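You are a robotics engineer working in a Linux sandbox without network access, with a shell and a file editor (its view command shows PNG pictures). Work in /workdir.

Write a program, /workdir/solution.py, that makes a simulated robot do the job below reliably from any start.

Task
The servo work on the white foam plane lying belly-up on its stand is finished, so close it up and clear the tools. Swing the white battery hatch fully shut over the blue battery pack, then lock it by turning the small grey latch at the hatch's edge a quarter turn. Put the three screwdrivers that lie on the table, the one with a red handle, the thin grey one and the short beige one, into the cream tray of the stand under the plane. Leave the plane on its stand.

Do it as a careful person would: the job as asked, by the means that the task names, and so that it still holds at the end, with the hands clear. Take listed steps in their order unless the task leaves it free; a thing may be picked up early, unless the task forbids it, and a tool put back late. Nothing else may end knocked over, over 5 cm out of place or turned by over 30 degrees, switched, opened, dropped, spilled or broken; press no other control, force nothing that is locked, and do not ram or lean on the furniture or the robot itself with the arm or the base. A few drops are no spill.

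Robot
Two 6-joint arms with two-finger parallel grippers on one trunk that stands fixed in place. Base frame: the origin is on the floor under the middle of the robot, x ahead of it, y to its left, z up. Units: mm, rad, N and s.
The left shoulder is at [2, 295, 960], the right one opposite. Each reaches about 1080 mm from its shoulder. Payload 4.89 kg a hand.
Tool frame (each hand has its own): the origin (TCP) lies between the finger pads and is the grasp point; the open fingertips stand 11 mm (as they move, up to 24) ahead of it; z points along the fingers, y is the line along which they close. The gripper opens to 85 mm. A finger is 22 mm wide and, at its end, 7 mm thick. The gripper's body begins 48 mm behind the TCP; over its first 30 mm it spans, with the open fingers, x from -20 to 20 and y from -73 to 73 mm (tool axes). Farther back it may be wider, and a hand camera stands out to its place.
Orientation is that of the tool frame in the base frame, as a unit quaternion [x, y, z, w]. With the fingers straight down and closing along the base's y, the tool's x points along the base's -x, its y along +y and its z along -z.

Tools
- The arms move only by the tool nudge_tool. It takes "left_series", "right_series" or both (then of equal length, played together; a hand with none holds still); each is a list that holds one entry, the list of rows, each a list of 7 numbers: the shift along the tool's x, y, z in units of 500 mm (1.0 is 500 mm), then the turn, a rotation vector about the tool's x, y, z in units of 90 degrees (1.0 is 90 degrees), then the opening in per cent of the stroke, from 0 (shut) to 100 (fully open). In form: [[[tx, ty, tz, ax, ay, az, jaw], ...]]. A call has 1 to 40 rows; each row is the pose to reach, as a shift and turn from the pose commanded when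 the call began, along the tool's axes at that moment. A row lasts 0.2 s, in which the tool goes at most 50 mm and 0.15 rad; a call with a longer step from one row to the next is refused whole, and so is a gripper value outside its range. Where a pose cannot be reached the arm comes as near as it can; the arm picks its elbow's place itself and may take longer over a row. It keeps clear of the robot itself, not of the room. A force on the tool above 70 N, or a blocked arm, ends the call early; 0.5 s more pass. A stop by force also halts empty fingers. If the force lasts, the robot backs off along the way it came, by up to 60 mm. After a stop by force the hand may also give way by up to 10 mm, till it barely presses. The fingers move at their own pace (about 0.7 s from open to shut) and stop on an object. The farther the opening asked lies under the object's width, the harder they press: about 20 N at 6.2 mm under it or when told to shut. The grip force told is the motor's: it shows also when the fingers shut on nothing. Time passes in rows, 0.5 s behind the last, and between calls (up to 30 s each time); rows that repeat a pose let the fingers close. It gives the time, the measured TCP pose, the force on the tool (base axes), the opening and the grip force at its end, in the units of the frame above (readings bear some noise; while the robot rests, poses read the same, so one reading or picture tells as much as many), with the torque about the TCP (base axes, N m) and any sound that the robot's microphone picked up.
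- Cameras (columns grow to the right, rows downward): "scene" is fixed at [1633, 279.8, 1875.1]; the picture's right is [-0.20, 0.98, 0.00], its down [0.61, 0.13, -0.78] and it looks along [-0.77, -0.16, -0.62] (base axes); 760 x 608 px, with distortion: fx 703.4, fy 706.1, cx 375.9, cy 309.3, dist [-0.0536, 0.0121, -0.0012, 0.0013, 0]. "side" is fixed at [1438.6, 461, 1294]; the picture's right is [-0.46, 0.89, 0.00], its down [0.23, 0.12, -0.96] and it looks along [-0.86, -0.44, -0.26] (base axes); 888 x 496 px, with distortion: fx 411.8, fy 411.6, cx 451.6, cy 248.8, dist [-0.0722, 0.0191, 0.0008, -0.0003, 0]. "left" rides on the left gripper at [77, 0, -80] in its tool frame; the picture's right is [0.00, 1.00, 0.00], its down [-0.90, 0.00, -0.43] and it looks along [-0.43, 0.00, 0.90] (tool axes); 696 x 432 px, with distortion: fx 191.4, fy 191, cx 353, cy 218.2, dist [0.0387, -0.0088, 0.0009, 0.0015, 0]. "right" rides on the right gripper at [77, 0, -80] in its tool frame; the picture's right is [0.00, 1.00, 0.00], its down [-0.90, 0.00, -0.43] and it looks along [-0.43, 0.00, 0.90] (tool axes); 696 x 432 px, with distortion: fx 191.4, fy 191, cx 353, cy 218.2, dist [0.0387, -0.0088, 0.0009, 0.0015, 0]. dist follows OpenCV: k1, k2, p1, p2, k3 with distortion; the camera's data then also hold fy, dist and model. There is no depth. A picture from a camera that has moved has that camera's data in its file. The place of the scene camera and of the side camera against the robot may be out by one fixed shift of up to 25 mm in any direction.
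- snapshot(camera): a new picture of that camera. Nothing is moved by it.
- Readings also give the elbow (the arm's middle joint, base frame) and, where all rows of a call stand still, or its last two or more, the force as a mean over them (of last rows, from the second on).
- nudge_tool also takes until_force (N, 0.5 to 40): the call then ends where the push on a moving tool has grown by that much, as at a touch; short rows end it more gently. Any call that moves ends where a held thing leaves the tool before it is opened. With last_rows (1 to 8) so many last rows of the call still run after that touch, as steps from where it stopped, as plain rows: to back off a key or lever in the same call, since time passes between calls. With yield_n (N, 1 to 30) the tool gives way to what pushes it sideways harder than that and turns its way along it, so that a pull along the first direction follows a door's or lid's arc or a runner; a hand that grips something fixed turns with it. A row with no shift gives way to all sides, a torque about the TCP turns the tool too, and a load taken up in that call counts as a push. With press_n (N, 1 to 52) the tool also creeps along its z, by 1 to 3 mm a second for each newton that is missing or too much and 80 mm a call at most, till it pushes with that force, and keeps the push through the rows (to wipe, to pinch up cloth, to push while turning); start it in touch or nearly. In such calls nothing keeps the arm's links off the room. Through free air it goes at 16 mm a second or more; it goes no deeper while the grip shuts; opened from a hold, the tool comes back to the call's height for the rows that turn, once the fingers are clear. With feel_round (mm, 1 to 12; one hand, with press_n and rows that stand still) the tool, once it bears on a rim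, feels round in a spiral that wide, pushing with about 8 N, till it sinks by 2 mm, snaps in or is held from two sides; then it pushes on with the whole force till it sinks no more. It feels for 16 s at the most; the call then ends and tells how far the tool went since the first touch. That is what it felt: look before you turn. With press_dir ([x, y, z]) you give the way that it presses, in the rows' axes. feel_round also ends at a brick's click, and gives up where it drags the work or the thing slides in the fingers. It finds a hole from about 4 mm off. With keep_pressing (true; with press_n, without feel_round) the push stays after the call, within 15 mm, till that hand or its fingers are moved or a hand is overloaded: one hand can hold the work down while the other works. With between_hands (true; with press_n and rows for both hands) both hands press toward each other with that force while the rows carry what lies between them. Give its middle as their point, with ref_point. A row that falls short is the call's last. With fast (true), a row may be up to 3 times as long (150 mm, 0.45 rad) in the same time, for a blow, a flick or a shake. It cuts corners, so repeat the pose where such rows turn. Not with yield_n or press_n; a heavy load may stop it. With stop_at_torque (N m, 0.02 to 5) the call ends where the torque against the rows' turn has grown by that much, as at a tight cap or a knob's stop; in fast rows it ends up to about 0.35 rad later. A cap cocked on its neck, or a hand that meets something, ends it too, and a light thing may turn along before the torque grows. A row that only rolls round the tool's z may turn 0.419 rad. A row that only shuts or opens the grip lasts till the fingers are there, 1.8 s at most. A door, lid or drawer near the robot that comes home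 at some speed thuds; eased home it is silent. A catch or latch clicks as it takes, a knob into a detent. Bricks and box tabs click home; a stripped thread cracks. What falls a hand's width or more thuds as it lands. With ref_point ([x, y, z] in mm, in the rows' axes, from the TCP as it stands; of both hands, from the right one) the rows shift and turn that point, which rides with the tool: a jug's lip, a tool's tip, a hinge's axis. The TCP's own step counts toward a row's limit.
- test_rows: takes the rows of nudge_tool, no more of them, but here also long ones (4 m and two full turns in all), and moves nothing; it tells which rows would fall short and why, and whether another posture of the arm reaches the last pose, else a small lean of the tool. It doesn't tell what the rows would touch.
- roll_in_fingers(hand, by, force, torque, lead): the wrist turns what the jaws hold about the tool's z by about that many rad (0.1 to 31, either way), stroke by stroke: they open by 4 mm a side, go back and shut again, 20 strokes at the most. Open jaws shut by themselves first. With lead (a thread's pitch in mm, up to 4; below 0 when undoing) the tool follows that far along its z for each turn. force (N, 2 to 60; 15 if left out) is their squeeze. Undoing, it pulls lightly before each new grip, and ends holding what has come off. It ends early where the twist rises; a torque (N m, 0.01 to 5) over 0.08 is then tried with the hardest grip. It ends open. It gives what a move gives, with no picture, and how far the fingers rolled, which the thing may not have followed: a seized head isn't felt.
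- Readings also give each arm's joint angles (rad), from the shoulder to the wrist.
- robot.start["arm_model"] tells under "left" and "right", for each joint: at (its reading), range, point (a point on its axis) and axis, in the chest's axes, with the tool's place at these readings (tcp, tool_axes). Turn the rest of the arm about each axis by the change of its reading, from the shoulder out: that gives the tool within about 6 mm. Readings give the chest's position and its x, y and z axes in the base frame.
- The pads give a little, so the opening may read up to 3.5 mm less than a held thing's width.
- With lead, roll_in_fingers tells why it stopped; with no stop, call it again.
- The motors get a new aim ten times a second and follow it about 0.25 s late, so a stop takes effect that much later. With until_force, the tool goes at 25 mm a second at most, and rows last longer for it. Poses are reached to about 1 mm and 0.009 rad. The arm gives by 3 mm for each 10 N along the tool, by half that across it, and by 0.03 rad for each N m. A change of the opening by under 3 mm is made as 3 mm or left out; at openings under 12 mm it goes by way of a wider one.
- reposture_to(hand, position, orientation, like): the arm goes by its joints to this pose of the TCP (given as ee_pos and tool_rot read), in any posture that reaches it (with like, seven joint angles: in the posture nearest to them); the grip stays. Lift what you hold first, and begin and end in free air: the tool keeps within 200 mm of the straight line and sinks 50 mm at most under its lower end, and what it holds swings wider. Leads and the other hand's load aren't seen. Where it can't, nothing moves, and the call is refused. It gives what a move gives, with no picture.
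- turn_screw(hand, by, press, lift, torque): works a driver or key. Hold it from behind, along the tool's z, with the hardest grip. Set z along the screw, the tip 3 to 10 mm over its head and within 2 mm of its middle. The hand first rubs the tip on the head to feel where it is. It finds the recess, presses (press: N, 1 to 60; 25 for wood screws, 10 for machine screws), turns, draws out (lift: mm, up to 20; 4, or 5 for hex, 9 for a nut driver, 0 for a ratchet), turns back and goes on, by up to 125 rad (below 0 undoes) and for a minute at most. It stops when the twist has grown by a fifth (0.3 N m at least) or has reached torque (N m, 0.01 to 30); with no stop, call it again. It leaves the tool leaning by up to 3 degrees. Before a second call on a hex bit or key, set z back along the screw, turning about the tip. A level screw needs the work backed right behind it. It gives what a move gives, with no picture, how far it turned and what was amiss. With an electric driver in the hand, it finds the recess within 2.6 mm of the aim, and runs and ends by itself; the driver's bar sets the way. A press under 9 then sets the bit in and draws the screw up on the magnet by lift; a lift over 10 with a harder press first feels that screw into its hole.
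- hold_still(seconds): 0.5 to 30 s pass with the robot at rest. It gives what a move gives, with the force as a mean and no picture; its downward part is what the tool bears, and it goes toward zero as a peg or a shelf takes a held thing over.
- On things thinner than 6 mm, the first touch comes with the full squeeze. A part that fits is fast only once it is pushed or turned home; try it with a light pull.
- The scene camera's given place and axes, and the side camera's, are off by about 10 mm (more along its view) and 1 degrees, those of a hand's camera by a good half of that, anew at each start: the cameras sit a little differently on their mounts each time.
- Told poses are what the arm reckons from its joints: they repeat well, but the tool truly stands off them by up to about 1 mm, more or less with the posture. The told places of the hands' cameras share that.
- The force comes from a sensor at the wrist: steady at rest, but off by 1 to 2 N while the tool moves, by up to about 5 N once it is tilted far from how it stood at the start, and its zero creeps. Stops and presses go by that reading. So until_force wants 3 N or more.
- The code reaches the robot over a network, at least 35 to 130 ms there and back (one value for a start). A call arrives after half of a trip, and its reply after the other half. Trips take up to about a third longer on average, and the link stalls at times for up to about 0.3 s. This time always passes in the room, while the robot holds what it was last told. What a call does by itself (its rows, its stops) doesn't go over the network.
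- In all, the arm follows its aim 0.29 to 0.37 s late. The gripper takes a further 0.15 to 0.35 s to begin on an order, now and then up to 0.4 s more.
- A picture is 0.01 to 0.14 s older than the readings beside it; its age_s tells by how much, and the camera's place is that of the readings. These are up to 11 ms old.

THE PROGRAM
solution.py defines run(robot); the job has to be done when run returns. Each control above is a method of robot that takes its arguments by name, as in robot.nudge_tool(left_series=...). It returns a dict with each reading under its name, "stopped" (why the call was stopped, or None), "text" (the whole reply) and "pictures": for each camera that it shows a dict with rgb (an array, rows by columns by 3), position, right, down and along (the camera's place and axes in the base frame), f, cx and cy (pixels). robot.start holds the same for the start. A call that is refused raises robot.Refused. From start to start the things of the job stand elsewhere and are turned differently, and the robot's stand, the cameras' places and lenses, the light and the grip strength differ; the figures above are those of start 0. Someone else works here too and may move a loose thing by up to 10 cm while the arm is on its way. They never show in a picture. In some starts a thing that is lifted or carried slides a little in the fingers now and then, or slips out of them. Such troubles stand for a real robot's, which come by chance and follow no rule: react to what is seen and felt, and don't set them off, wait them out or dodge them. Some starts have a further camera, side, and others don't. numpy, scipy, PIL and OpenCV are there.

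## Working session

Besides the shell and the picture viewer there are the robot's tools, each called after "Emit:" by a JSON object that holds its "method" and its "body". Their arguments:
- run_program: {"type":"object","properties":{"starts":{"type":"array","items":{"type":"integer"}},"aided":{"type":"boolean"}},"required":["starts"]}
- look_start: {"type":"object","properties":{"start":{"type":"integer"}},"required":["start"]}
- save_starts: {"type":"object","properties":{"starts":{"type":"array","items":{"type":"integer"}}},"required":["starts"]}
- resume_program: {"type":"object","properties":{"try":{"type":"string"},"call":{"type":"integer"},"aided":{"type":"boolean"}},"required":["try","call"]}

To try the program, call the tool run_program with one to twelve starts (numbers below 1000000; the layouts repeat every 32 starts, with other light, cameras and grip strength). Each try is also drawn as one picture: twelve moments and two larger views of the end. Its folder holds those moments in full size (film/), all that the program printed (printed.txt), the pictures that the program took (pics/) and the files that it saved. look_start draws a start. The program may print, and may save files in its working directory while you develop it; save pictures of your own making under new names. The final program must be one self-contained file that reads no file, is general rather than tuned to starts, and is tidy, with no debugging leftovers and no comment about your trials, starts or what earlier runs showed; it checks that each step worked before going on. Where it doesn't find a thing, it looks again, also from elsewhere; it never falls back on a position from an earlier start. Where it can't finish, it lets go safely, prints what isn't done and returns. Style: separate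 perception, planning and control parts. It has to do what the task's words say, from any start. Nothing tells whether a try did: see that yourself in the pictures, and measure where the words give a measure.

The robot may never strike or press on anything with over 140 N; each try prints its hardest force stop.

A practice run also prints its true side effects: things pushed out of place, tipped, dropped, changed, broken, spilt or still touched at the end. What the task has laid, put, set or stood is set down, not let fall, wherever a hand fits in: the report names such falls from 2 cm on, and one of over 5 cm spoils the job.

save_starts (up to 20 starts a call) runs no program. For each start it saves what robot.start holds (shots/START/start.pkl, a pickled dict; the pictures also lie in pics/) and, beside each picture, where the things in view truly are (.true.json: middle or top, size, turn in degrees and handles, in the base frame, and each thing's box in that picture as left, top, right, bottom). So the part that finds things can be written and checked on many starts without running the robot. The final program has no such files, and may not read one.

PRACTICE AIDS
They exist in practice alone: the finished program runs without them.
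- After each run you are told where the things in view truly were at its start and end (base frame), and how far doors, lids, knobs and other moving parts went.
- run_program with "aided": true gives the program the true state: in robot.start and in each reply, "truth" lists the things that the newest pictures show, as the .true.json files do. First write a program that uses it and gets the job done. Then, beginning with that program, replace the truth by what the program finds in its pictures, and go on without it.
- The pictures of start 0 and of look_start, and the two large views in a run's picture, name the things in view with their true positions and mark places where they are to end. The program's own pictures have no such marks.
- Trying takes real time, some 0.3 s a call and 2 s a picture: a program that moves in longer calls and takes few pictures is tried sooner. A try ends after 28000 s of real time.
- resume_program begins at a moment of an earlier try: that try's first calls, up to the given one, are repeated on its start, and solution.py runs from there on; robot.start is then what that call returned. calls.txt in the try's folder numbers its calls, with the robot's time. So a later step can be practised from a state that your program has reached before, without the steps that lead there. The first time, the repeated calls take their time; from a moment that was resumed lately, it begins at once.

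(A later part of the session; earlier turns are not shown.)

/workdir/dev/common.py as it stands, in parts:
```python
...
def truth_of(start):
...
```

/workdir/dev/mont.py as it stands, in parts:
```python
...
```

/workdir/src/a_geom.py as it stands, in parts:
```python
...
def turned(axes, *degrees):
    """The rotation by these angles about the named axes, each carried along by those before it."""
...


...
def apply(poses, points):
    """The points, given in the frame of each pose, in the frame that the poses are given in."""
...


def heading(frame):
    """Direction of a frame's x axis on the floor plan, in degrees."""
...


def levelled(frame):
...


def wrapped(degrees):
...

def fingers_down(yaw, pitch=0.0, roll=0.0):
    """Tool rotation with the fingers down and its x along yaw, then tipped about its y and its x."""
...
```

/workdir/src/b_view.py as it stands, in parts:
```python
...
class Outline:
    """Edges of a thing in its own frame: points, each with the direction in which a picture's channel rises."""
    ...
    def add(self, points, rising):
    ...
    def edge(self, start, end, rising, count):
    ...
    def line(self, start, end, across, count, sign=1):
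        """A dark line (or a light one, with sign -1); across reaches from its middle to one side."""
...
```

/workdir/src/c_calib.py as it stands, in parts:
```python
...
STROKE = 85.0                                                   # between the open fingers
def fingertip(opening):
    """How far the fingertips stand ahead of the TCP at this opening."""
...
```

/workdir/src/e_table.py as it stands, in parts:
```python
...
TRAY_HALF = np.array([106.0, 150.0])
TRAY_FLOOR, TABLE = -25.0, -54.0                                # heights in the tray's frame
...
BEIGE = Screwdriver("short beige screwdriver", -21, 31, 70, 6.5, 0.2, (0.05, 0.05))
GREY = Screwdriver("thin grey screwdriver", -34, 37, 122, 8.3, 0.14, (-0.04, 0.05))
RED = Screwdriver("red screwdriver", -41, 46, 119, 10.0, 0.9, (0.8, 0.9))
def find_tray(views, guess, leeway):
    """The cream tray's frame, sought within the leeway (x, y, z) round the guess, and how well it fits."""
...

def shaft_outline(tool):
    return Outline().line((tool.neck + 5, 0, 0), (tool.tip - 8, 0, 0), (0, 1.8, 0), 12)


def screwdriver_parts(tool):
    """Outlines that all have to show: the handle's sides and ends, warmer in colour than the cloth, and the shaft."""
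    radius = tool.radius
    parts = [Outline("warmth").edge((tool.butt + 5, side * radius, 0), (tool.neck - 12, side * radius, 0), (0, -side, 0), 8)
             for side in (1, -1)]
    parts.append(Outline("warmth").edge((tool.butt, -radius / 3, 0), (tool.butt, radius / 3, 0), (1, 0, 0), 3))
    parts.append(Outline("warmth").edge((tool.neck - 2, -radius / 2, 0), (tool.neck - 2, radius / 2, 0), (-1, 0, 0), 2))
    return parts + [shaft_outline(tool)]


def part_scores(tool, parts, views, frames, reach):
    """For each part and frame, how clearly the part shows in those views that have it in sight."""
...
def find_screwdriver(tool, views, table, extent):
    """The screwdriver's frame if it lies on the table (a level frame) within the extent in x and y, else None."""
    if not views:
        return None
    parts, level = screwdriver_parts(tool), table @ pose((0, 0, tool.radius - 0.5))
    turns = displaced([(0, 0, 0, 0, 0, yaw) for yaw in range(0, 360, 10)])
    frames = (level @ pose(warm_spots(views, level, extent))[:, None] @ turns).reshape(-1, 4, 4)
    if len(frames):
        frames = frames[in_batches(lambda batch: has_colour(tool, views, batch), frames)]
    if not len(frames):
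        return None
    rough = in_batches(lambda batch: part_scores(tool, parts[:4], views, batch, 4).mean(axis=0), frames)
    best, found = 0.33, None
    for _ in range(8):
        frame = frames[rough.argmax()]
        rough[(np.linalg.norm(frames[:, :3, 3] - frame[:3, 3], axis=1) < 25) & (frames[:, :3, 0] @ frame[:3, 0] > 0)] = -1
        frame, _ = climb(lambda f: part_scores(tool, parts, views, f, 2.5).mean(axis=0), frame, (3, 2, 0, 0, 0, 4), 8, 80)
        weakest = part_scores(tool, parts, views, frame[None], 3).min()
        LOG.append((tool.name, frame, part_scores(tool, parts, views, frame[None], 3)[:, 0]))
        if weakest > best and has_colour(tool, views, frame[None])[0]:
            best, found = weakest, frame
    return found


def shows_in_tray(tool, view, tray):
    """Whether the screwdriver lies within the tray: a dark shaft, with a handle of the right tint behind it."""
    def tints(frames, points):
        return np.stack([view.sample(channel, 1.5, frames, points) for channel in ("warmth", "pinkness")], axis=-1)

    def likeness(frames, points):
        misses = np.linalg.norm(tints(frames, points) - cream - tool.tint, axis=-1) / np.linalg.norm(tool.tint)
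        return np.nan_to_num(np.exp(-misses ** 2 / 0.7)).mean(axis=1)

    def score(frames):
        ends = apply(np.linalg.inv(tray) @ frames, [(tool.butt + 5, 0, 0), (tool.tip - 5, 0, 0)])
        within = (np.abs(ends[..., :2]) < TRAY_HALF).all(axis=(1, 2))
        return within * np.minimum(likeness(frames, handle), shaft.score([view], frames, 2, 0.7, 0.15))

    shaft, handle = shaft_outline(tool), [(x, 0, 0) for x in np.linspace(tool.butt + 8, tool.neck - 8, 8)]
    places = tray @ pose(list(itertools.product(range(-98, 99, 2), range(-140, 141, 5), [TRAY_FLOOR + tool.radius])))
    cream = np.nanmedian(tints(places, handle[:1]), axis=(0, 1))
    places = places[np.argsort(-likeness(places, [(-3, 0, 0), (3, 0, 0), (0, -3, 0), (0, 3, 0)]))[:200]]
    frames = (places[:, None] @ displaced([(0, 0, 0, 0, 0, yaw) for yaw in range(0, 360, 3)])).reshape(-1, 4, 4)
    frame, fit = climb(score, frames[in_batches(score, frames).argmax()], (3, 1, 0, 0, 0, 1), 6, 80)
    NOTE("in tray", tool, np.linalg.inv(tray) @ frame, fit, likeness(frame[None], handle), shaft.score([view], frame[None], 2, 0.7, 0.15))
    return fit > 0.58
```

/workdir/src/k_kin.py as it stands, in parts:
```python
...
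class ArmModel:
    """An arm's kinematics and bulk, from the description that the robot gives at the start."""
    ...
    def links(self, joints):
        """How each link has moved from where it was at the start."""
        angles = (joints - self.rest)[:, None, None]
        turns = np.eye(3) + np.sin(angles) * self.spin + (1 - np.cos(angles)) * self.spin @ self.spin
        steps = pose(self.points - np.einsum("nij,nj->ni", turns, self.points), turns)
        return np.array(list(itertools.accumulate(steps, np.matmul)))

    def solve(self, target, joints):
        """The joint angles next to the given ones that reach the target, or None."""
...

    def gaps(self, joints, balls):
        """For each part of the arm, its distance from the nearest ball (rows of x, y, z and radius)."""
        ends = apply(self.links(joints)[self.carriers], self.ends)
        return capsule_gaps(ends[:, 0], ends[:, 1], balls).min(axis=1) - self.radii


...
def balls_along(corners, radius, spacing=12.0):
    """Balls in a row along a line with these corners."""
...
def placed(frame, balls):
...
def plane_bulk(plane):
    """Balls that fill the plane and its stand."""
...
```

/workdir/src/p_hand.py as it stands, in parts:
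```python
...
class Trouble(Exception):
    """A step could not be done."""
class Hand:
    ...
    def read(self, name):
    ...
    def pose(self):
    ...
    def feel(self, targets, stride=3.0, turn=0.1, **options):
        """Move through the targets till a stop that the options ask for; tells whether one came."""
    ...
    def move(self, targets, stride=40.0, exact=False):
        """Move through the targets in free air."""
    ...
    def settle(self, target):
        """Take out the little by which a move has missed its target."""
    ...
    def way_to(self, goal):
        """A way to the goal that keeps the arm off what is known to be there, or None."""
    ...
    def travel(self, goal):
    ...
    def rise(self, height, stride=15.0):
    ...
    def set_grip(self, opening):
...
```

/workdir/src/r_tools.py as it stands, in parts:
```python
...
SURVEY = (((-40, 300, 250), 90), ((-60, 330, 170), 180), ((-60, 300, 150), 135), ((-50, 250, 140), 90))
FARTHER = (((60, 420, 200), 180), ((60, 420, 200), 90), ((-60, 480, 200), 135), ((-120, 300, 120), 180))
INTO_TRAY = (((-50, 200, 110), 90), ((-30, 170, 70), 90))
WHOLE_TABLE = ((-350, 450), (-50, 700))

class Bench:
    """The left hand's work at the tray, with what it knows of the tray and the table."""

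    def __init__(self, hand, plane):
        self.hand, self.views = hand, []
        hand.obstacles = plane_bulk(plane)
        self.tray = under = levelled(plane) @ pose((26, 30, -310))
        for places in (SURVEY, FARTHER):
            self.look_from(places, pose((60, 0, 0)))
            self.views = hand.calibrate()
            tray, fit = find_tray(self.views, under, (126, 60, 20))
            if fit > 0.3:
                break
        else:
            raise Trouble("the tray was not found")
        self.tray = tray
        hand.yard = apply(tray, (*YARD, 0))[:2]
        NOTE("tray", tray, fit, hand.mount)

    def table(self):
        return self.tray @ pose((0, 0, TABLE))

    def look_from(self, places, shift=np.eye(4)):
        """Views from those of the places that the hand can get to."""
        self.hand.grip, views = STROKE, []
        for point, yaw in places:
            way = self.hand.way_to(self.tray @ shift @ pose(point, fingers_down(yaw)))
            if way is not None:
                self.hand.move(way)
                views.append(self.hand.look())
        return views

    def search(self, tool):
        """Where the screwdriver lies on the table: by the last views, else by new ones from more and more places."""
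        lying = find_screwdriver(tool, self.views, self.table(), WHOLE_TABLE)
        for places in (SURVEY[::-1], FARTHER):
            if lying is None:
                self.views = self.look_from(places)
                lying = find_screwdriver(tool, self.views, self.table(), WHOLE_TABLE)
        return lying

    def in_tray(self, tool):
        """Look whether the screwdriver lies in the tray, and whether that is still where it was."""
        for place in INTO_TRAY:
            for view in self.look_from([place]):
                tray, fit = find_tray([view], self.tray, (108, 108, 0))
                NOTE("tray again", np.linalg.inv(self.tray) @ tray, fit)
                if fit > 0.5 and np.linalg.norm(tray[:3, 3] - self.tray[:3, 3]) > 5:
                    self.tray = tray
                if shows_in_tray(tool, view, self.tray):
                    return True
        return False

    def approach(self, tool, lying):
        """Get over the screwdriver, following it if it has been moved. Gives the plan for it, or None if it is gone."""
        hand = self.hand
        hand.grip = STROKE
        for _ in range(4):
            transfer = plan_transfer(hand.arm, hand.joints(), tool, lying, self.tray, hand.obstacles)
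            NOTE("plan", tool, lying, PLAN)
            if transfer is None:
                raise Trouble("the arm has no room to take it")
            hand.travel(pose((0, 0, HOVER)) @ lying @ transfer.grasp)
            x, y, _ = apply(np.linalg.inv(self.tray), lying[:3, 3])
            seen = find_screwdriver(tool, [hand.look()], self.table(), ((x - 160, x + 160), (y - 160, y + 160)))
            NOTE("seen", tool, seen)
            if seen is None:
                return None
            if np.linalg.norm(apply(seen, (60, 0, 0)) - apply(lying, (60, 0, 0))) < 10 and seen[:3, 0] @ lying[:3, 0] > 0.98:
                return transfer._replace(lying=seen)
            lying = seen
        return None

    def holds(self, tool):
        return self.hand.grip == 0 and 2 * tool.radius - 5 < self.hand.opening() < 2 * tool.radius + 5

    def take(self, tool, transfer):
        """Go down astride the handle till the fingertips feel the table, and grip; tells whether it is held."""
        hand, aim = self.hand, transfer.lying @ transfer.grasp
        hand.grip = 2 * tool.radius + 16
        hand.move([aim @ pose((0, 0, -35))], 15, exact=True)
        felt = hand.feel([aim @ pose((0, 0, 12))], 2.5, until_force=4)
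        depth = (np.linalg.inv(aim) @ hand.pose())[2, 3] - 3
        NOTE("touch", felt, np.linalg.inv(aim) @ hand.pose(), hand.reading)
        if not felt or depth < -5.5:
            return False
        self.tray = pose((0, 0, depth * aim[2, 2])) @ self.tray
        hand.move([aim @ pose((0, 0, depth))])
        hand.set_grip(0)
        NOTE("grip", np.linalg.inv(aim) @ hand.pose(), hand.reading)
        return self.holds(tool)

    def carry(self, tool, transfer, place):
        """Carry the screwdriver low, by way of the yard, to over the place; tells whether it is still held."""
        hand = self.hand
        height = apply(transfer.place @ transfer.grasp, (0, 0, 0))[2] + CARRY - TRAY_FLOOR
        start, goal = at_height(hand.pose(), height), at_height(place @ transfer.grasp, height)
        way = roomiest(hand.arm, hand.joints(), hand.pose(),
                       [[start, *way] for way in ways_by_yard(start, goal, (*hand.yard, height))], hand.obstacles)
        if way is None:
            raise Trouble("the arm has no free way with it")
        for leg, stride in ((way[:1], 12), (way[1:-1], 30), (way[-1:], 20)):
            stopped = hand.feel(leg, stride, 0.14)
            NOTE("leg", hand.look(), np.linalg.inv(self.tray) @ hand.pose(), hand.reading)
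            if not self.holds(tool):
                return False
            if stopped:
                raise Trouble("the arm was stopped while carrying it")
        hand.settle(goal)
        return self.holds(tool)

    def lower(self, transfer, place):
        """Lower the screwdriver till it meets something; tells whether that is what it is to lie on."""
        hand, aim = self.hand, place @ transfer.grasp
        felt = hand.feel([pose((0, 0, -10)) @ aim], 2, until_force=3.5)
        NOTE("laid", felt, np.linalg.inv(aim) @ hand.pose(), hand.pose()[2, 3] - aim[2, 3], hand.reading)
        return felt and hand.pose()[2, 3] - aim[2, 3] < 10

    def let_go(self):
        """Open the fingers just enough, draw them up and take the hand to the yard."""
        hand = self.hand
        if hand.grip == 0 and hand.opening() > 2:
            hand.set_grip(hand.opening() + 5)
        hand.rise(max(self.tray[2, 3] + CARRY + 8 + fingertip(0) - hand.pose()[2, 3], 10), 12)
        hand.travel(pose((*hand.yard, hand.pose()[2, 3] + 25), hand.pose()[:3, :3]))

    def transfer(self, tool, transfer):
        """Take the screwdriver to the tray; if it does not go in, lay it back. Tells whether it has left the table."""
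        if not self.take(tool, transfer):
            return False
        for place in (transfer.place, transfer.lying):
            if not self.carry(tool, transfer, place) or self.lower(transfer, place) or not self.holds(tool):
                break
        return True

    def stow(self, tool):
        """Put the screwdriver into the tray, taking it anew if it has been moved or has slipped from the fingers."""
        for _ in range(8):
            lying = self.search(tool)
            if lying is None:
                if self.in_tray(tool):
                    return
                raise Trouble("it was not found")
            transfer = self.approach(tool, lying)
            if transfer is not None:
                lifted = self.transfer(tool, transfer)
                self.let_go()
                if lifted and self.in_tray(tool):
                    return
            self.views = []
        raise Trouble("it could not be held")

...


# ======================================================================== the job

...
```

View /workdir/out/a.png

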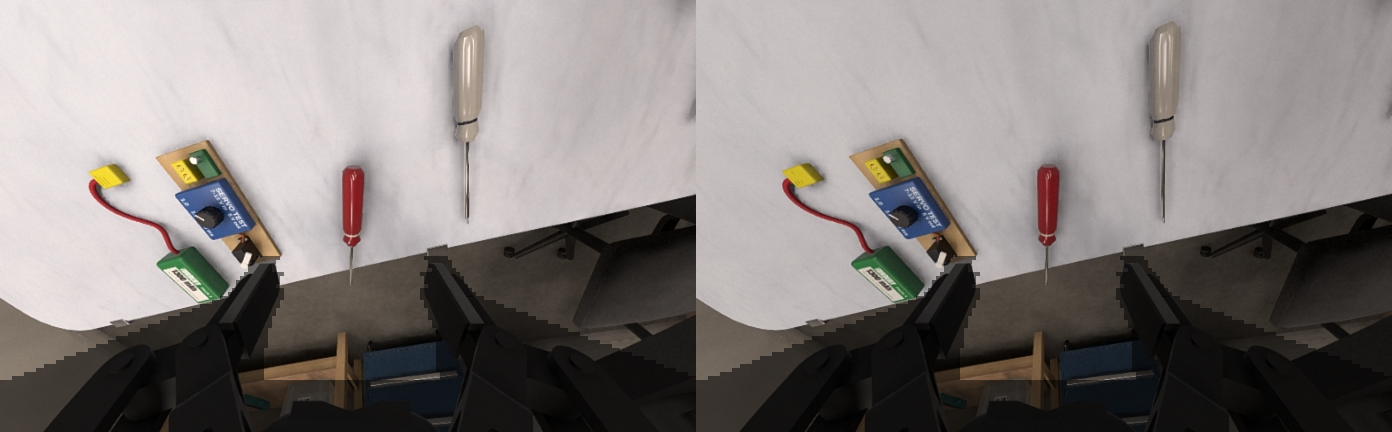

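```bash
cd /workdir && python3 - <<'E'
def sub(p,a,b):
    s=open(p).read(); assert a in s,(p,a); open(p,'w').write(s.replace(a,b))
sub('src/e_table.py','''def shaft_outline(tool):
    return Outline().line((tool.neck + 5, 0, 0), (tool.tip - 8, 0, 0), (0, 1.8, 0), 12)
''','''def shaft_outline(tool, end):
    return Outline().line((tool.neck + 5, 0, 0), (end, 0, 0), (0, 1.8, 0), 12)
''')
sub('src/e_table.py','''    """Outlines that all have to show: the handle's sides and ends, warmer in colour than the cloth, and the shaft."""''',
'''    """Outlines of the handle's sides and ends, which are warmer in colour than the cloth, and of the shaft.

    All but the last have to show; the last is the whole shaft, which may stick out over the table's edge.
    """''')
sub('src/e_table.py','parts + [shaft_outline(tool)]','parts + [shaft_outline(tool, tool.neck + 30), shaft_outline(tool, tool.tip - 8)]')
sub('src/e_table.py','weakest = part_scores(tool, parts, views, frame[None], 3).min()','weakest = part_scores(tool, parts[:-1], views, frame[None], 3).min()')
sub('src/e_table.py','shaft, handle = shaft_outline(tool), [','shaft, handle = shaft_outline(tool, tool.tip - 8), [')
s=open('src/k_kin.py').read()
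s+='''

def tray_bulk(tray):
    """Balls that stand for the tray's rim, the foot of its walls, and the two rods that it rests on."""
    corners = [(1, 1), (1, -1), (-1, -1), (-1, 1), (1, 1)]
    walls = [balls_along([(*(TRAY_HALF - 2) * corner, z) for corner in corners], 2, 8) for z in (-2, -32)]
    rods = [balls_along([(-260, y, -37), (125, y, -37)], 3, 5) for y in (99, -123)]
    return placed(tray, np.vstack(walls + rods))


def screwdriver_bulk(tool, lying):
    handle = balls_along([(tool.butt + tool.radius, 0, 0), (tool.neck - tool.radius, 0, 0)], tool.radius + 0.5, 4)
    return placed(lying, np.vstack([handle, balls_along([(tool.neck, 0, 0), (tool.tip, 0, 0)], 2, 4)]))


def finger_room(tcp, opening, balls):
    """Distance of the nearest ball from the fingers, which thicken toward the knuckles, and from what lies between them."""
    x, y, z = apply(np.linalg.inv(tcp), balls[:, :3]).T
    height = fingertip(opening) - z
    top = height + balls[:, 3]
    beyond = np.array([np.abs(x) - np.interp(top, (36, 42), (11, 19)),
                       np.abs(y) - opening / 2 - np.interp(top, (5, 7, 36, 48), (6.6, 12.5, 12.5, 33)), -height])
    return (np.linalg.norm(np.maximum(beyond, 0), axis=0) + np.minimum(beyond.max(axis=0), 0) - balls[:, 3]).min()
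'''
open('src/k_kin.py','w').write(s)
E
cat > src/l_plan.py <<'E'


# ======================================================================== planning: ways, grasps and places

WIDE_BERTH, LEAST_BERTH = 18.0, 2.0             # more room than the first is no gain; less than the second won't do
LANES = {BEIGE: -49.0, RED: -74.5, GREY: -24.5}  # side by side in the tray's long compartment, in the order of filling
YARD = np.array([-60.0, 280.0])                 # in the tray's frame: beside the plane, where the hand has room to turn
HOVER = 85.0                                    # the hand takes its last look from this far over a grasp
CARRY = 16.0                                    # a carried screwdriver passes this far over the tray's rim

Hold = namedtuple("Hold", "along width opening")    # where on the screwdriver, how thick it is there, opening on the way down
Transfer = namedtuple("Transfer", "lying hold grasp place")


def steps_between(start, end, stride, turn):
    """Poses from start (left out) to end, at most stride (mm) and turn (rad) apart."""
    shift = end[:3, 3] - start[:3, 3]
    twist = Rotation.from_matrix(start[:3, :3].T @ end[:3, :3]).as_rotvec()
    count = int(max(np.linalg.norm(shift) / stride, np.linalg.norm(twist) / turn)) + 1
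    shares = np.arange(1, count + 1)[:, None] / count
    return list(pose(start[:3, 3] + shares * shift, start[:3, :3] @ Rotation.from_rotvec(shares * twist).as_matrix()))


def at_height(frame, height):
    return pose((*frame[:2, 3], height), frame[:3, :3])


def room_along(arm, joints, waypoints, obstacles, needed=-np.inf):
    """The arm's least distance from the obstacles on a way; -inf if the way is out of reach or leaves less than needed."""
    least = np.inf
    for start, end in zip(waypoints, waypoints[1:]):
        for step in steps_between(start, end, 30, 0.3):
            joints = arm.solve(step, joints)
            least = -np.inf if joints is None else min(least, arm.gaps(joints, obstacles).min())
            if least <= needed:
                return -np.inf
    return least


def roomiest(arm, joints, start, ways, obstacles):
    """The first of the ways that leaves as wide a berth as its two ends allow, else the one with most room, or None."""
    ends = [joints, arm.reach(ways[0][-1])]
    if ends[1] is None:
        return None
    berth = min(WIDE_BERTH, *(arm.gaps(end, obstacles).min() - 1 for end in ends))
    best, most = None, min(LEAST_BERTH, arm.gaps(joints, obstacles).min() - 1)
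    for way in ways:
        room = room_along(arm, joints, [start] + way, obstacles, most)
        if room > most:
            best, most = way, room + 1
            if room >= berth:
                break
    return best


def both_ways_round(start, end):
    """Two ways from start to end: with the tool swung about the vertical by the short way, and by the long way."""
    turn, middle = wrapped(heading(end) - heading(start)), (start[:3, 3] + end[:3, 3]) / 2
    return [[pose(middle, turned("z", swing / 2) @ start[:3, :3]), end] for swing in (turn, turn - np.copysign(360, turn))]


def ways_by_yard(start, goal, yard):
    """Ways that make their turn in the yard, all but a little that keeps the wrist off the end of its range."""
    ways = []
    for early, late in itertools.product((0, 25, -25), repeat=2):
        arrive, leave = pose(yard, turned("z", early) @ start[:3, :3]), pose(yard, turned("z", late) @ goal[:3, :3])
        ways += [[arrive, *way, goal] for way in both_ways_round(arrive, leave)]
    return ways


def plan_way(arm, joints, start, goal, obstacles, yard=None):
    """Waypoints through free air: straight on, else level and then down, else by way of the yard."""
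    heights = sorted([start[2, 3], goal[2, 3]], reverse=True)
    high_start, high_goal = at_height(start, heights[0]), at_height(goal, heights[0])
    ways = both_ways_round(start, goal) + [[high_start, *way, goal] for way in both_ways_round(high_start, high_goal)]
    for height in heights if yard is not None else ():
        ways += ways_by_yard(start, goal, (*yard, height))
    return roomiest(arm, joints, start, ways, obstacles)


def plan_carry(arm, joints, start, goal, obstacles, yard):
    """Waypoints for a held screwdriver: straight up to the goal's height, then level by way of the yard."""
    lifted = at_height(start, goal[2, 3])
    ways = [[lifted, *way] for way in ways_by_yard(lifted, goal, (*yard, goal[2, 3]))]
    return roomiest(arm, joints, start, ways, obstacles)


def holds_of(tool):
    """Ways to hold a screwdriver, each with the room (mm) that it has to gain to be worth taking."""
    width = 2 * tool.radius
    holds = {Hold(along, width, width + spare): cost + abs(along) / 3
             for along in (0, 9, -9) for spare, cost in ((16, 0), (9, 4))}
    holds[Hold(max(tool.tip - 35, tool.neck + 17), 3.5, 16)] = 14
    return holds


def grasp_of(tool, hold, side, pitch, roll):
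    """The TCP in a screwdriver's frame: fingers astride it, with their lowest corner just off the table."""
    rotation = fingers_down(side, pitch, roll)
    corner = 9 * abs(rotation[2, 0]) + (hold.width / 2 + 6) * abs(rotation[2, 1])
    depth = (tool.radius - 2 - corner) / -rotation[2, 2] - fingertip(hold.width)
    return pose((hold.along, 0, 0)) @ pose(rotation[:, 2] * depth, rotation)


def place_of(tool, hold, tray, roll):
    """The screwdriver's frame in its lane, with the part that is held at the end that the plane leaves free."""
    yaw, overhang = (-90, hold.along - tool.butt) if hold.along < tool.neck else (90, tool.tip - hold.along)
    y = min(TRAY_HALF[1] - 14 - overhang, 104)
    return tray @ pose((LANES[tool], y, TRAY_FLOOR + tool.radius), turned("yz", -roll, yaw)) @ pose((-hold.along, 0, 0))


def over_place(transfer, place):
    """The TCP over a place, at the height at which the screwdriver passes over the tray's rim."""
    return at_height(place @ transfer.grasp, (transfer.place @ transfer.grasp)[2, 3] + CARRY - TRAY_FLOOR)


def plan_transfer(arm, tool, lying, tray, obstacles, neighbours, shunned=()):
    """How to take the screwdriver and lay it in the tray with most room for the arm and the fingers; None if there is none.

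    Holds that have failed before are shunned: taken only if the others are much worse.
    """
    def room_at(target, rise):
        joints = arm.reach(target)
        if joints is None:
            return -np.inf
        return min(room_along(arm, joints, [target, target, pose((0, 0, rise)) @ target], obstacles), WIDE_BERTH)

    def passable(transfer):
        hub, taken = pose(apply(tray, (*YARD, HOVER)), fingers_down(180)), lying @ transfer.grasp
        return (plan_way(arm, arm.reach(hub), hub, pose((0, 0, HOVER)) @ taken, obstacles, hub[:2, 3]) and
                plan_carry(arm, arm.reach(taken), taken, over_place(transfer, transfer.place), obstacles, hub[:2, 3]))

    options = [(cost + 8 * shunned.count(hold) + 0.35 * abs(pitch) + 1.2 * abs(roll), hold, side, pitch, roll)
               for hold, cost in holds_of(tool).items()
               for side, pitch, roll in itertools.product((0, 180), range(-20, 31, 5), (0, -6, 6, -12, 12))]
    best, most, near_fingers = None, -np.inf, np.vstack([obstacles, *neighbours])
    for cost, hold, side, pitch, roll in sorted(options):
        if WIDE_BERTH - cost <= most:
            break
        grasp = grasp_of(tool, hold, side, pitch, roll)
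        picking = 4 * finger_room(lying @ grasp, hold.opening, near_fingers)
        if picking > max(LEAST_BERTH, most + cost):
            picking = min(picking, room_at(lying @ grasp, HOVER))
        for tilt in (0, 4, -4, 8):
            if picking > max(LEAST_BERTH, most + cost + 0.2 * abs(tilt)):
                transfer = Transfer(lying, hold, grasp, place_of(tool, hold, tray, tilt))
                room = min(picking, room_at(transfer.place @ grasp, CARRY - TRAY_FLOOR))
                if room > max(LEAST_BERTH, most + cost + 0.2 * abs(tilt)) and passable(transfer):
                    best, most = transfer, room - cost - 0.2 * abs(tilt)
                    PLAN[:] = [hold.along, hold.opening, side, pitch, roll, tilt, picking, room]
    return best
E
python3 - <<'E'
def sub(p,a,b):
    s=open(p).read(); assert a in s,(p,a); open(p,'w').write(s.replace(a,b))
sub('/workdir/src/k_kin.py','''    def gaps(self, joints, balls):''','''    def reach(self, target):
        """The joint angles, in the posture that the arm starts in, for a target with the fingers about down; or None."""
        joints = self.solve(pose(target[:3, 3], fingers_down(180)), self.rest, False)
        if joints is None:
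            joints = self.rest
        roll = wrapped(np.degrees(joints[5]) + np.sign(self.axes[5] @ self.tool[:3, 2]) * (180 - heading(target)))
        return self.solve(target, np.r_[joints[:5], np.radians(roll)])

    def gaps(self, joints, balls):''')
sub('/workdir/src/k_kin.py','self.rest, False)','self.rest)')
E
cat > dev/t.py <<'E'
from common import *
for side in ('left','right'):
    st=pickle.load(open('shots/8/start.pkl','rb')); arm=ArmModel(st,side); print(arm.axes[5]@arm.tool[:3,2])
    for yaw in (180,90,30,10,0,-10,-30,-90):
        print(yaw,arm.reach(pose((700,300 if side=='left' else -100,800 if side=='left' else 1200),fingers_down(yaw,10))),end=' ')
    print()
E
python3 dev/t.py
```

```text
-1.0000000849999964
180 [-0.02  0.68  1.53  2.04  1.57 -0.02] 90 [ 0.04  0.64  1.66  2.29  1.75 -1.53] 30 [ 0.01  0.6   1.79  2.54  1.66 -2.61] 10 [-0.01  0.59  1.82  2.58  1.6  -2.98] 0 None -10 [-0.04  0.59  1.83  2.58  1.53  2.93] -30 [-0.06  0.58  1.82  2.55  1.48  2.57] -90 [-0.09  0.61  1.71  2.31  1.4   1.48] 
1.000000064999998
180 None 90 [0.22 0.51 0.8  1.34 1.4  1.79] 30 [0.26 0.43 0.95 1.55 1.53 2.88] 10 None 0 [ 0.29  0.44  0.93  1.54  1.62 -2.85] -10 [ 0.3   0.45  0.91  1.52  1.65 -2.67] -30 [ 0.32  0.49  0.85  1.45  1.7  -2.31] -90 [ 0.33  0.66  0.52  1.13  1.74 -1.23] 
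```

```bash
cd /workdir && python3 - <<'E'
def sub(p,a,b):
    s=open(p).read(); assert a in s,(p,a); open(p,'w').write(s.replace(a,b))
sub('src/l_plan.py','''        hub, taken = pose(apply(tray, (*YARD, HOVER)), fingers_down(180)), lying @ transfer.grasp
        return (plan_way(''','''        taken = lying @ transfer.grasp
        return (plan_way(''')
sub('src/l_plan.py','''    options = [(cost + 8''','''    hub = pose(apply(tray, (*YARD, HOVER)), fingers_down(180))
    if arm.reach(hub) is None:
        return None
    options = [(cost + 8''')
s=open('src/r_tools.py').read()
a=s.index('class Bench:'); b=s.index('# ======================================================================== the job')
s=s[:a]+'''class Bench:
    """The left hand's work at the tray, with what it knows of the tray and the table."""

    def __init__(self, hand, plane):
        self.hand, self.plane, self.views, self.neighbours = hand, plane, [], []
        under = levelled(plane) @ pose((26, 30, -310))
        self.set_tray(under @ pose((60, 0, 0)))
        for places in (SURVEY, FARTHER):
            self.look_from(places)
            self.views = hand.calibrate()
            tray, fit = find_tray(self.views, under, (126, 60, 20))
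            NOTE("tray", tray, fit, hand.mount)
            if fit > 0.3:
                self.set_tray(tray)
                return
        raise Trouble("the tray was not found")

    def set_tray(self, tray):
        self.tray, self.table = tray, tray @ pose((0, 0, TABLE))
        self.hand.obstacles = np.vstack([plane_bulk(self.plane), tray_bulk(tray)])
        self.hand.yard = apply(tray, (*YARD, 0))[:2]

    def look_from(self, places):
        """Views from those of the places that the hand can get to."""
        self.hand.grip, views = STROKE, []
        for point, yaw in places:
            way = self.hand.way_to(self.tray @ pose(point, fingers_down(yaw)))
            if way is not None:
                self.hand.move(way)
                views.append(self.hand.look())
            else:
                NOTE("no way to", point, yaw)
        return views

    def search(self, tool):
        """Where the screwdriver lies on the table: by the last views, else by new ones from more and more places."""
        lying = find_screwdriver(tool, self.views, self.table, WHOLE_TABLE)
        for places in (SURVEY[::-1], FARTHER):
            if lying is None:
                self.views = self.look_from(places)
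                lying = find_screwdriver(tool, self.views, self.table, WHOLE_TABLE)
        others = {other: find_screwdriver(other, self.views, self.table, WHOLE_TABLE) for other in LANES if other != tool}
        self.neighbours = [screwdriver_bulk(other, frame) for other, frame in others.items() if frame is not None]
        return lying

    def in_tray(self, tool):
        """Look whether the screwdriver lies in the tray, and whether that is still where it was."""
        for place in INTO_TRAY:
            for view in self.look_from([place]):
                tray, fit = find_tray([view], self.tray, (108, 108, 0))
                NOTE("tray again", np.linalg.inv(self.tray) @ tray, fit)
                if fit > 0.5 and np.linalg.norm(tray[:3, 3] - self.tray[:3, 3]) > 5:
                    self.set_tray(tray)
                if shows_in_tray(tool, view, self.tray):
                    return True
        return False

    def approach(self, tool, lying, shunned):
        """Get over the screwdriver, following it if it has been moved. Gives the plan for it, or None if it is gone."""
        hand = self.hand
        hand.grip = STROKE
        for _ in range(4):
            transfer = plan_transfer(hand.arm, tool, lying, self.tray, hand.obstacles, self.neighbours, shunned)
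            NOTE("plan", tool, lying, PLAN)
            if transfer is None:
                raise Trouble("the arm has no room to take it")
            hand.travel(pose((0, 0, HOVER)) @ lying @ transfer.grasp)
            x, y, _ = apply(np.linalg.inv(self.table), lying[:3, 3])
            seen = find_screwdriver(tool, [hand.look()], self.table, ((x - 160, x + 160), (y - 160, y + 160)))
            NOTE("seen", tool, seen)
            if seen is None:
                return None
            if np.linalg.norm(apply(seen, (60, 0, 0)) - apply(lying, (60, 0, 0))) < 10 and seen[:3, 0] @ lying[:3, 0] > 0.98:
                return transfer._replace(lying=seen)
            lying = seen
        return None

    def holds(self, transfer):
        return self.hand.grip == 0 and max(transfer.hold.width - 5, 1) < self.hand.opening() < transfer.hold.width + 5

    def reach_down(self, transfer):
        """Go down astride the screwdriver; tells whether the fingertips have come down to the table."""
        hand, aim = self.hand, transfer.lying @ transfer.grasp
        hand.set_grip(transfer.hold.opening)
        hand.move([aim @ pose((0, 0, -45))], 15, exact=True)
        felt = hand.feel([aim @ pose((0, 0, 12))], 2.5, until_force=4)
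        depth = (np.linalg.inv(aim) @ hand.pose())[2, 3] - 3
        NOTE("touch", felt, np.linalg.inv(aim) @ hand.pose(), hand.reading)
        if not felt or depth < -5.5:
            return False
        self.set_tray(pose((0, 0, depth * aim[2, 2])) @ self.tray)
        hand.move([aim @ pose((0, 0, depth))])
        return True

    def carry(self, transfer, place):
        """Carry the screwdriver low, by way of the yard, to over the place; tells whether it is still held."""
        hand, goal = self.hand, over_place(transfer, place)
        way = plan_carry(hand.arm, hand.joints(), hand.pose(), goal, hand.obstacles, hand.yard)
        if way is None:
            raise Trouble("the arm has no free way with it")
        for leg, stride in ((way[:1], 12), (way[1:-1], 30), (way[-1:], 20)):
            stopped = hand.feel(leg, stride, 0.14)
            NOTE("leg", hand.look(), np.linalg.inv(self.tray) @ hand.pose(), hand.reading)
            if not self.holds(transfer):
                return False
            if stopped:
                raise Trouble("the arm was stopped while carrying it")
        hand.settle(goal)
        return self.holds(transfer)

    def lower(self, transfer, place):
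        """Lower the screwdriver till it meets something; tells whether that is what it is to lie on."""
        hand, aim = self.hand, place @ transfer.grasp
        felt = hand.feel([pose((0, 0, -10)) @ aim], 2, until_force=3.5)
        NOTE("laid", felt, np.linalg.inv(aim) @ hand.pose(), hand.pose()[2, 3] - aim[2, 3], hand.reading)
        return felt and hand.pose()[2, 3] - aim[2, 3] < 12

    def let_go(self):
        """Open the fingers just enough, draw them up and take the hand to the yard."""
        hand = self.hand
        if hand.grip == 0 and hand.opening() > 1:
            hand.set_grip(hand.opening() + 5)
        hand.rise(max(self.tray[2, 3] + CARRY + 8 + fingertip(0) - hand.pose()[2, 3], 10), 12)
        here = hand.pose()
        leads = ([pose((*hand.yard, here[2, 3] + 25), turned("z", swing) @ here[:3, :3])] for swing in (0, 25, -25))
        hand.move(roomiest(hand.arm, hand.joints(), here, list(leads), hand.obstacles) or [here])

    def move_over(self, transfer):
        """Grip the screwdriver and lay it in the tray or, if it does not go in, back; tells whether it was gripped."""
        self.hand.set_grip(0)
        NOTE("grip", np.linalg.inv(transfer.lying @ transfer.grasp) @ self.hand.pose(), self.hand.reading)
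        if not self.holds(transfer):
            return False
        for place in (transfer.place, transfer.lying):
            if not self.carry(transfer, place) or self.lower(transfer, place) or not self.holds(transfer):
                break
        return True

    def stow(self, tool):
        """Put the screwdriver into the tray, taking it anew if it has been moved or has slipped from the fingers."""
        shunned = []
        for _ in range(8):
            lying = self.search(tool)
            if lying is None:
                if self.in_tray(tool):
                    return
                raise Trouble("it was not found")
            transfer = self.approach(tool, lying, shunned)
            if transfer is not None:
                down = self.reach_down(transfer)
                gripped = down and self.move_over(transfer)
                self.let_go()
                if gripped and self.in_tray(tool):
                    return
                if not down:
                    shunned.append(transfer.hold)
            self.views = []
        raise Trouble("it could not be held")

    def back_out(self):
        """After trouble: set down what the fingers hold, where they are, and take the hand up."""
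        hand = self.hand
        if hand.grip == 0 and hand.opening() > 1:
            hand.feel([at_height(hand.pose(), self.table[2, 3])], 2, until_force=3.5)
        self.let_go()


'''+s[b:]
open('src/r_tools.py','w').write(s)
sub('src/l_plan.py','''    ends = [joints, arm.reach(ways[0][-1])]
    if ends[1] is None:
        return None
    berth = min(WIDE_BERTH, *(arm.gaps(end, obstacles).min() - 1 for end in ends))
    best, most = None, min(LEAST_BERTH, arm.gaps(joints, obstacles).min() - 1)
''','''    ends = [arm.gaps(end, obstacles).min() - 1 for end in (joints, arm.reach(ways[0][-1])) if end is not None]
    berth, best, most = min(WIDE_BERTH, *ends), None, min(LEAST_BERTH, ends[0])
''')
E
cat > dev/sim.py <<'E'
"""Kinematics-only stand-in: runs Bench.stow with true poses in place of perception."""
from common import *
import multiprocessing as mp
def NOTE(*a): pass
import common; common.NOTE=NOTE
class SimHand(Hand):
    def __init__(s,st,side):
        s.side=side; s.arm=ArmModel(st,side); s.q=s.arm.rest.copy(); s.grip=STROKE; s.obstacles=np.zeros((1,4)); s.yard=None; s.p=s.arm.tool.copy(); s.worst=(99,0); s.held=0; s.rows=0; s.floor=None
    def pose(s): return s.p
    def joints(s): return s.q
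    def opening(s): return max(s.grip,s.held)
    def play(s,poses,**o):
        for p in poses:
            q=s.arm.solve(p,s.q)
            if q is None: return False
            s.q,s.p=q,p; s.rows+=1
            g=s.arm.gaps(q,s.obstacles)
            if g.min()<s.worst[0]: s.worst=(round(g.min(),1),int(g.argmin()))
            if o and s.floor(p): return True
        return False
    def look(s): return None
    def calibrate(s): return []
def trial(job):
    start,tool,shift=job
    st=pickle.load(open(f'/workdir/shots/{start}/start.pkl','rb')); tr=truth_of(start); T=tr['tray']
    if shift is not None: tr[tool]=pose(T[:3,:3]@np.r_[shift,0])@tr[tool]
    hand=SimHand(st,'left'); state={'in':set()}
    common.find_tray=lambda *a:(T,0.7)
    common.find_screwdriver=lambda t,*a:None if t in state['in'] else tr[t]
    common.shows_in_tray=lambda t,*a:state['in'].add(t) or True
    pt=common.plan_transfer
    def planning(*a):
        t=pt(*a); state['t']=t
        if t: hand.held=t.hold.width
        return t
    common.plan_transfer=planning
    def floor(p):
        t=state['t']
        return p[2,3]<((t.place if hand.grip==0 else t.lying)@t.grasp)[2,3]-(0 if hand.grip==0 else 2)
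    hand.floor=floor; out=[]; t0=time.time()
    try:
        b=Bench(hand,tr['plane'])
        for t in LANES:
            if shift is None or t==tool:
                b.stow(t); out.append(' '.join('%g'%round(x) for x in common.PLAN))
    except Trouble as e: out.append('FAIL '+str(e))
    common.plan_transfer=pt
    return out,hand.worst,round(time.time()-t0,1)
if __name__=='__main__':
    with mp.Pool(os.cpu_count()) as pool:
        for s,r in enumerate(pool.map(trial,[(s,None,None) for s in range(32)])): print(s,' | '.join(r[0]),float(r[1][0]),r[1][1],r[2])
E
nproc; cd /workdir && OMP_NUM_THREADS=1 python3 dev/sim.py
```

```text
2multiprocessing.pool.RemoteTraceback: 
"""
Traceback (most recent call last):
  File "/workdir/dev/sim.py", line 42, in trial
    b=Bench(hand,tr['plane'])
  File "/workdir/src/r_tools.py", line 23, in __init__
    NOTE("tray", tray, fit, hand.mount)
                            ^^^^^^^^^^
AttributeError: 'SimHand' object has no attribute 'mount'
"""

The above exception was the direct cause of the following exception:

Traceback (most recent call last):
  File "/workdir/dev/sim.py", line 51, in <module>
    for s,r in enumerate(pool.map(trial,[(s,None,None) for s in range(32)])): print(s,' | '.join(r[0]),float(r[1][0]),r[1][1],r[2])
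                         ~~~~~~~~^^^^^^^^^^^^^^^^^^^^^^^^^^^^^^^^^^^^^^^^^^
AttributeError: 'SimHand' object has no attribute 'mount'
```

```bash
cd /workdir && ls src dev && wc -l src/* && cat dev/sim.py
```

```text
dev:
ba0.py
build.py
cam0.py
colstat.py
common.py
ex1.py
ex2.py
ex3.py
fitfeat.py
lib0.py
mont.py
note.py
padfit.py
sim.py
summ.py
t.py
t2.py

src:
a_geom.py
b_view.py
c_calib.py
d_plane.py
e_table.py
k_kin.py
l_plan.py
p_hand.py
q_plane.py
r_tools.py
   60 src/a_geom.py
  110 src/b_view.py
   95 src/c_calib.py
   83 src/d_plane.py
  135 src/e_table.py
  129 src/k_kin.py
  151 src/l_plan.py
  101 src/p_hand.py
  103 src/q_plane.py
  224 src/r_tools.py
 1191 total
"""Kinematics-only stand-in: runs Bench.stow with true poses in place of perception."""
from common import *
import multiprocessing as mp
def NOTE(*a): pass
import common; common.NOTE=NOTE
class SimHand(Hand):
    def __init__(s,st,side):
        s.side=side; s.arm=ArmModel(st,side); s.q=s.arm.rest.copy(); s.grip=STROKE; s.obstacles=np.zeros((1,4)); s.yard=None; s.p=s.arm.tool.copy(); s.worst=(99,0); s.held=0; s.rows=0; s.floor=None
    def pose(s): return s.p
    def joints(s): return s.q
    def opening(s): return max(s.grip,s.held)
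    def play(s,poses,**o):
        for p in poses:
            q=s.arm.solve(p,s.q)
            if q is None: return False
            s.q,s.p=q,p; s.rows+=1
            g=s.arm.gaps(q,s.obstacles)
            if g.min()<s.worst[0]: s.worst=(round(g.min(),1),int(g.argmin()))
            if o and s.floor(p): return True
        return False
    def look(s): return None
    def calibrate(s): return []
def trial(job):
    start,tool,shift=job
    st=pickle.load(open(f'/workdir/shots/{start}/start.pkl','rb')); tr=truth_of(start); T=tr['tray']
    if shift is not None: tr[tool]=pose(T[:3,:3]@np.r_[shift,0])@tr[tool]
    hand=SimHand(st,'left'); state={'in':set()}
    common.find_tray=lambda *a:(T,0.7)
    common.find_screwdriver=lambda t,*a:None if t in state['in'] else tr[t]
    common.shows_in_tray=lambda t,*a:state['in'].add(t) or True
    pt=common.plan_transfer
    def planning(*a):
        t=pt(*a); state['t']=t
        if t: hand.held=t.hold.width
        return t
    common.plan_transfer=planning
    def floor(p):
        t=state['t']
        return p[2,3]<((t.place if hand.grip==0 else t.lying)@t.grasp)[2,3]-(0 if hand.grip==0 else 2)
    hand.floor=floor; out=[]; t0=time.time()
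    try:
        b=Bench(hand,tr['plane'])
        for t in LANES:
            if shift is None or t==tool:
                b.stow(t); out.append(' '.join('%g'%round(x) for x in common.PLAN))
    except Trouble as e: out.append('FAIL '+str(e))
    common.plan_transfer=pt
    return out,hand.worst,round(time.time()-t0,1)
if __name__=='__main__':
    with mp.Pool(os.cpu_count()) as pool:
        for s,r in enumerate(pool.map(trial,[(s,None,None) for s in range(32)])): print(s,' | '.join(r[0]),float(r[1][0]),r[1][1],r[2])
```

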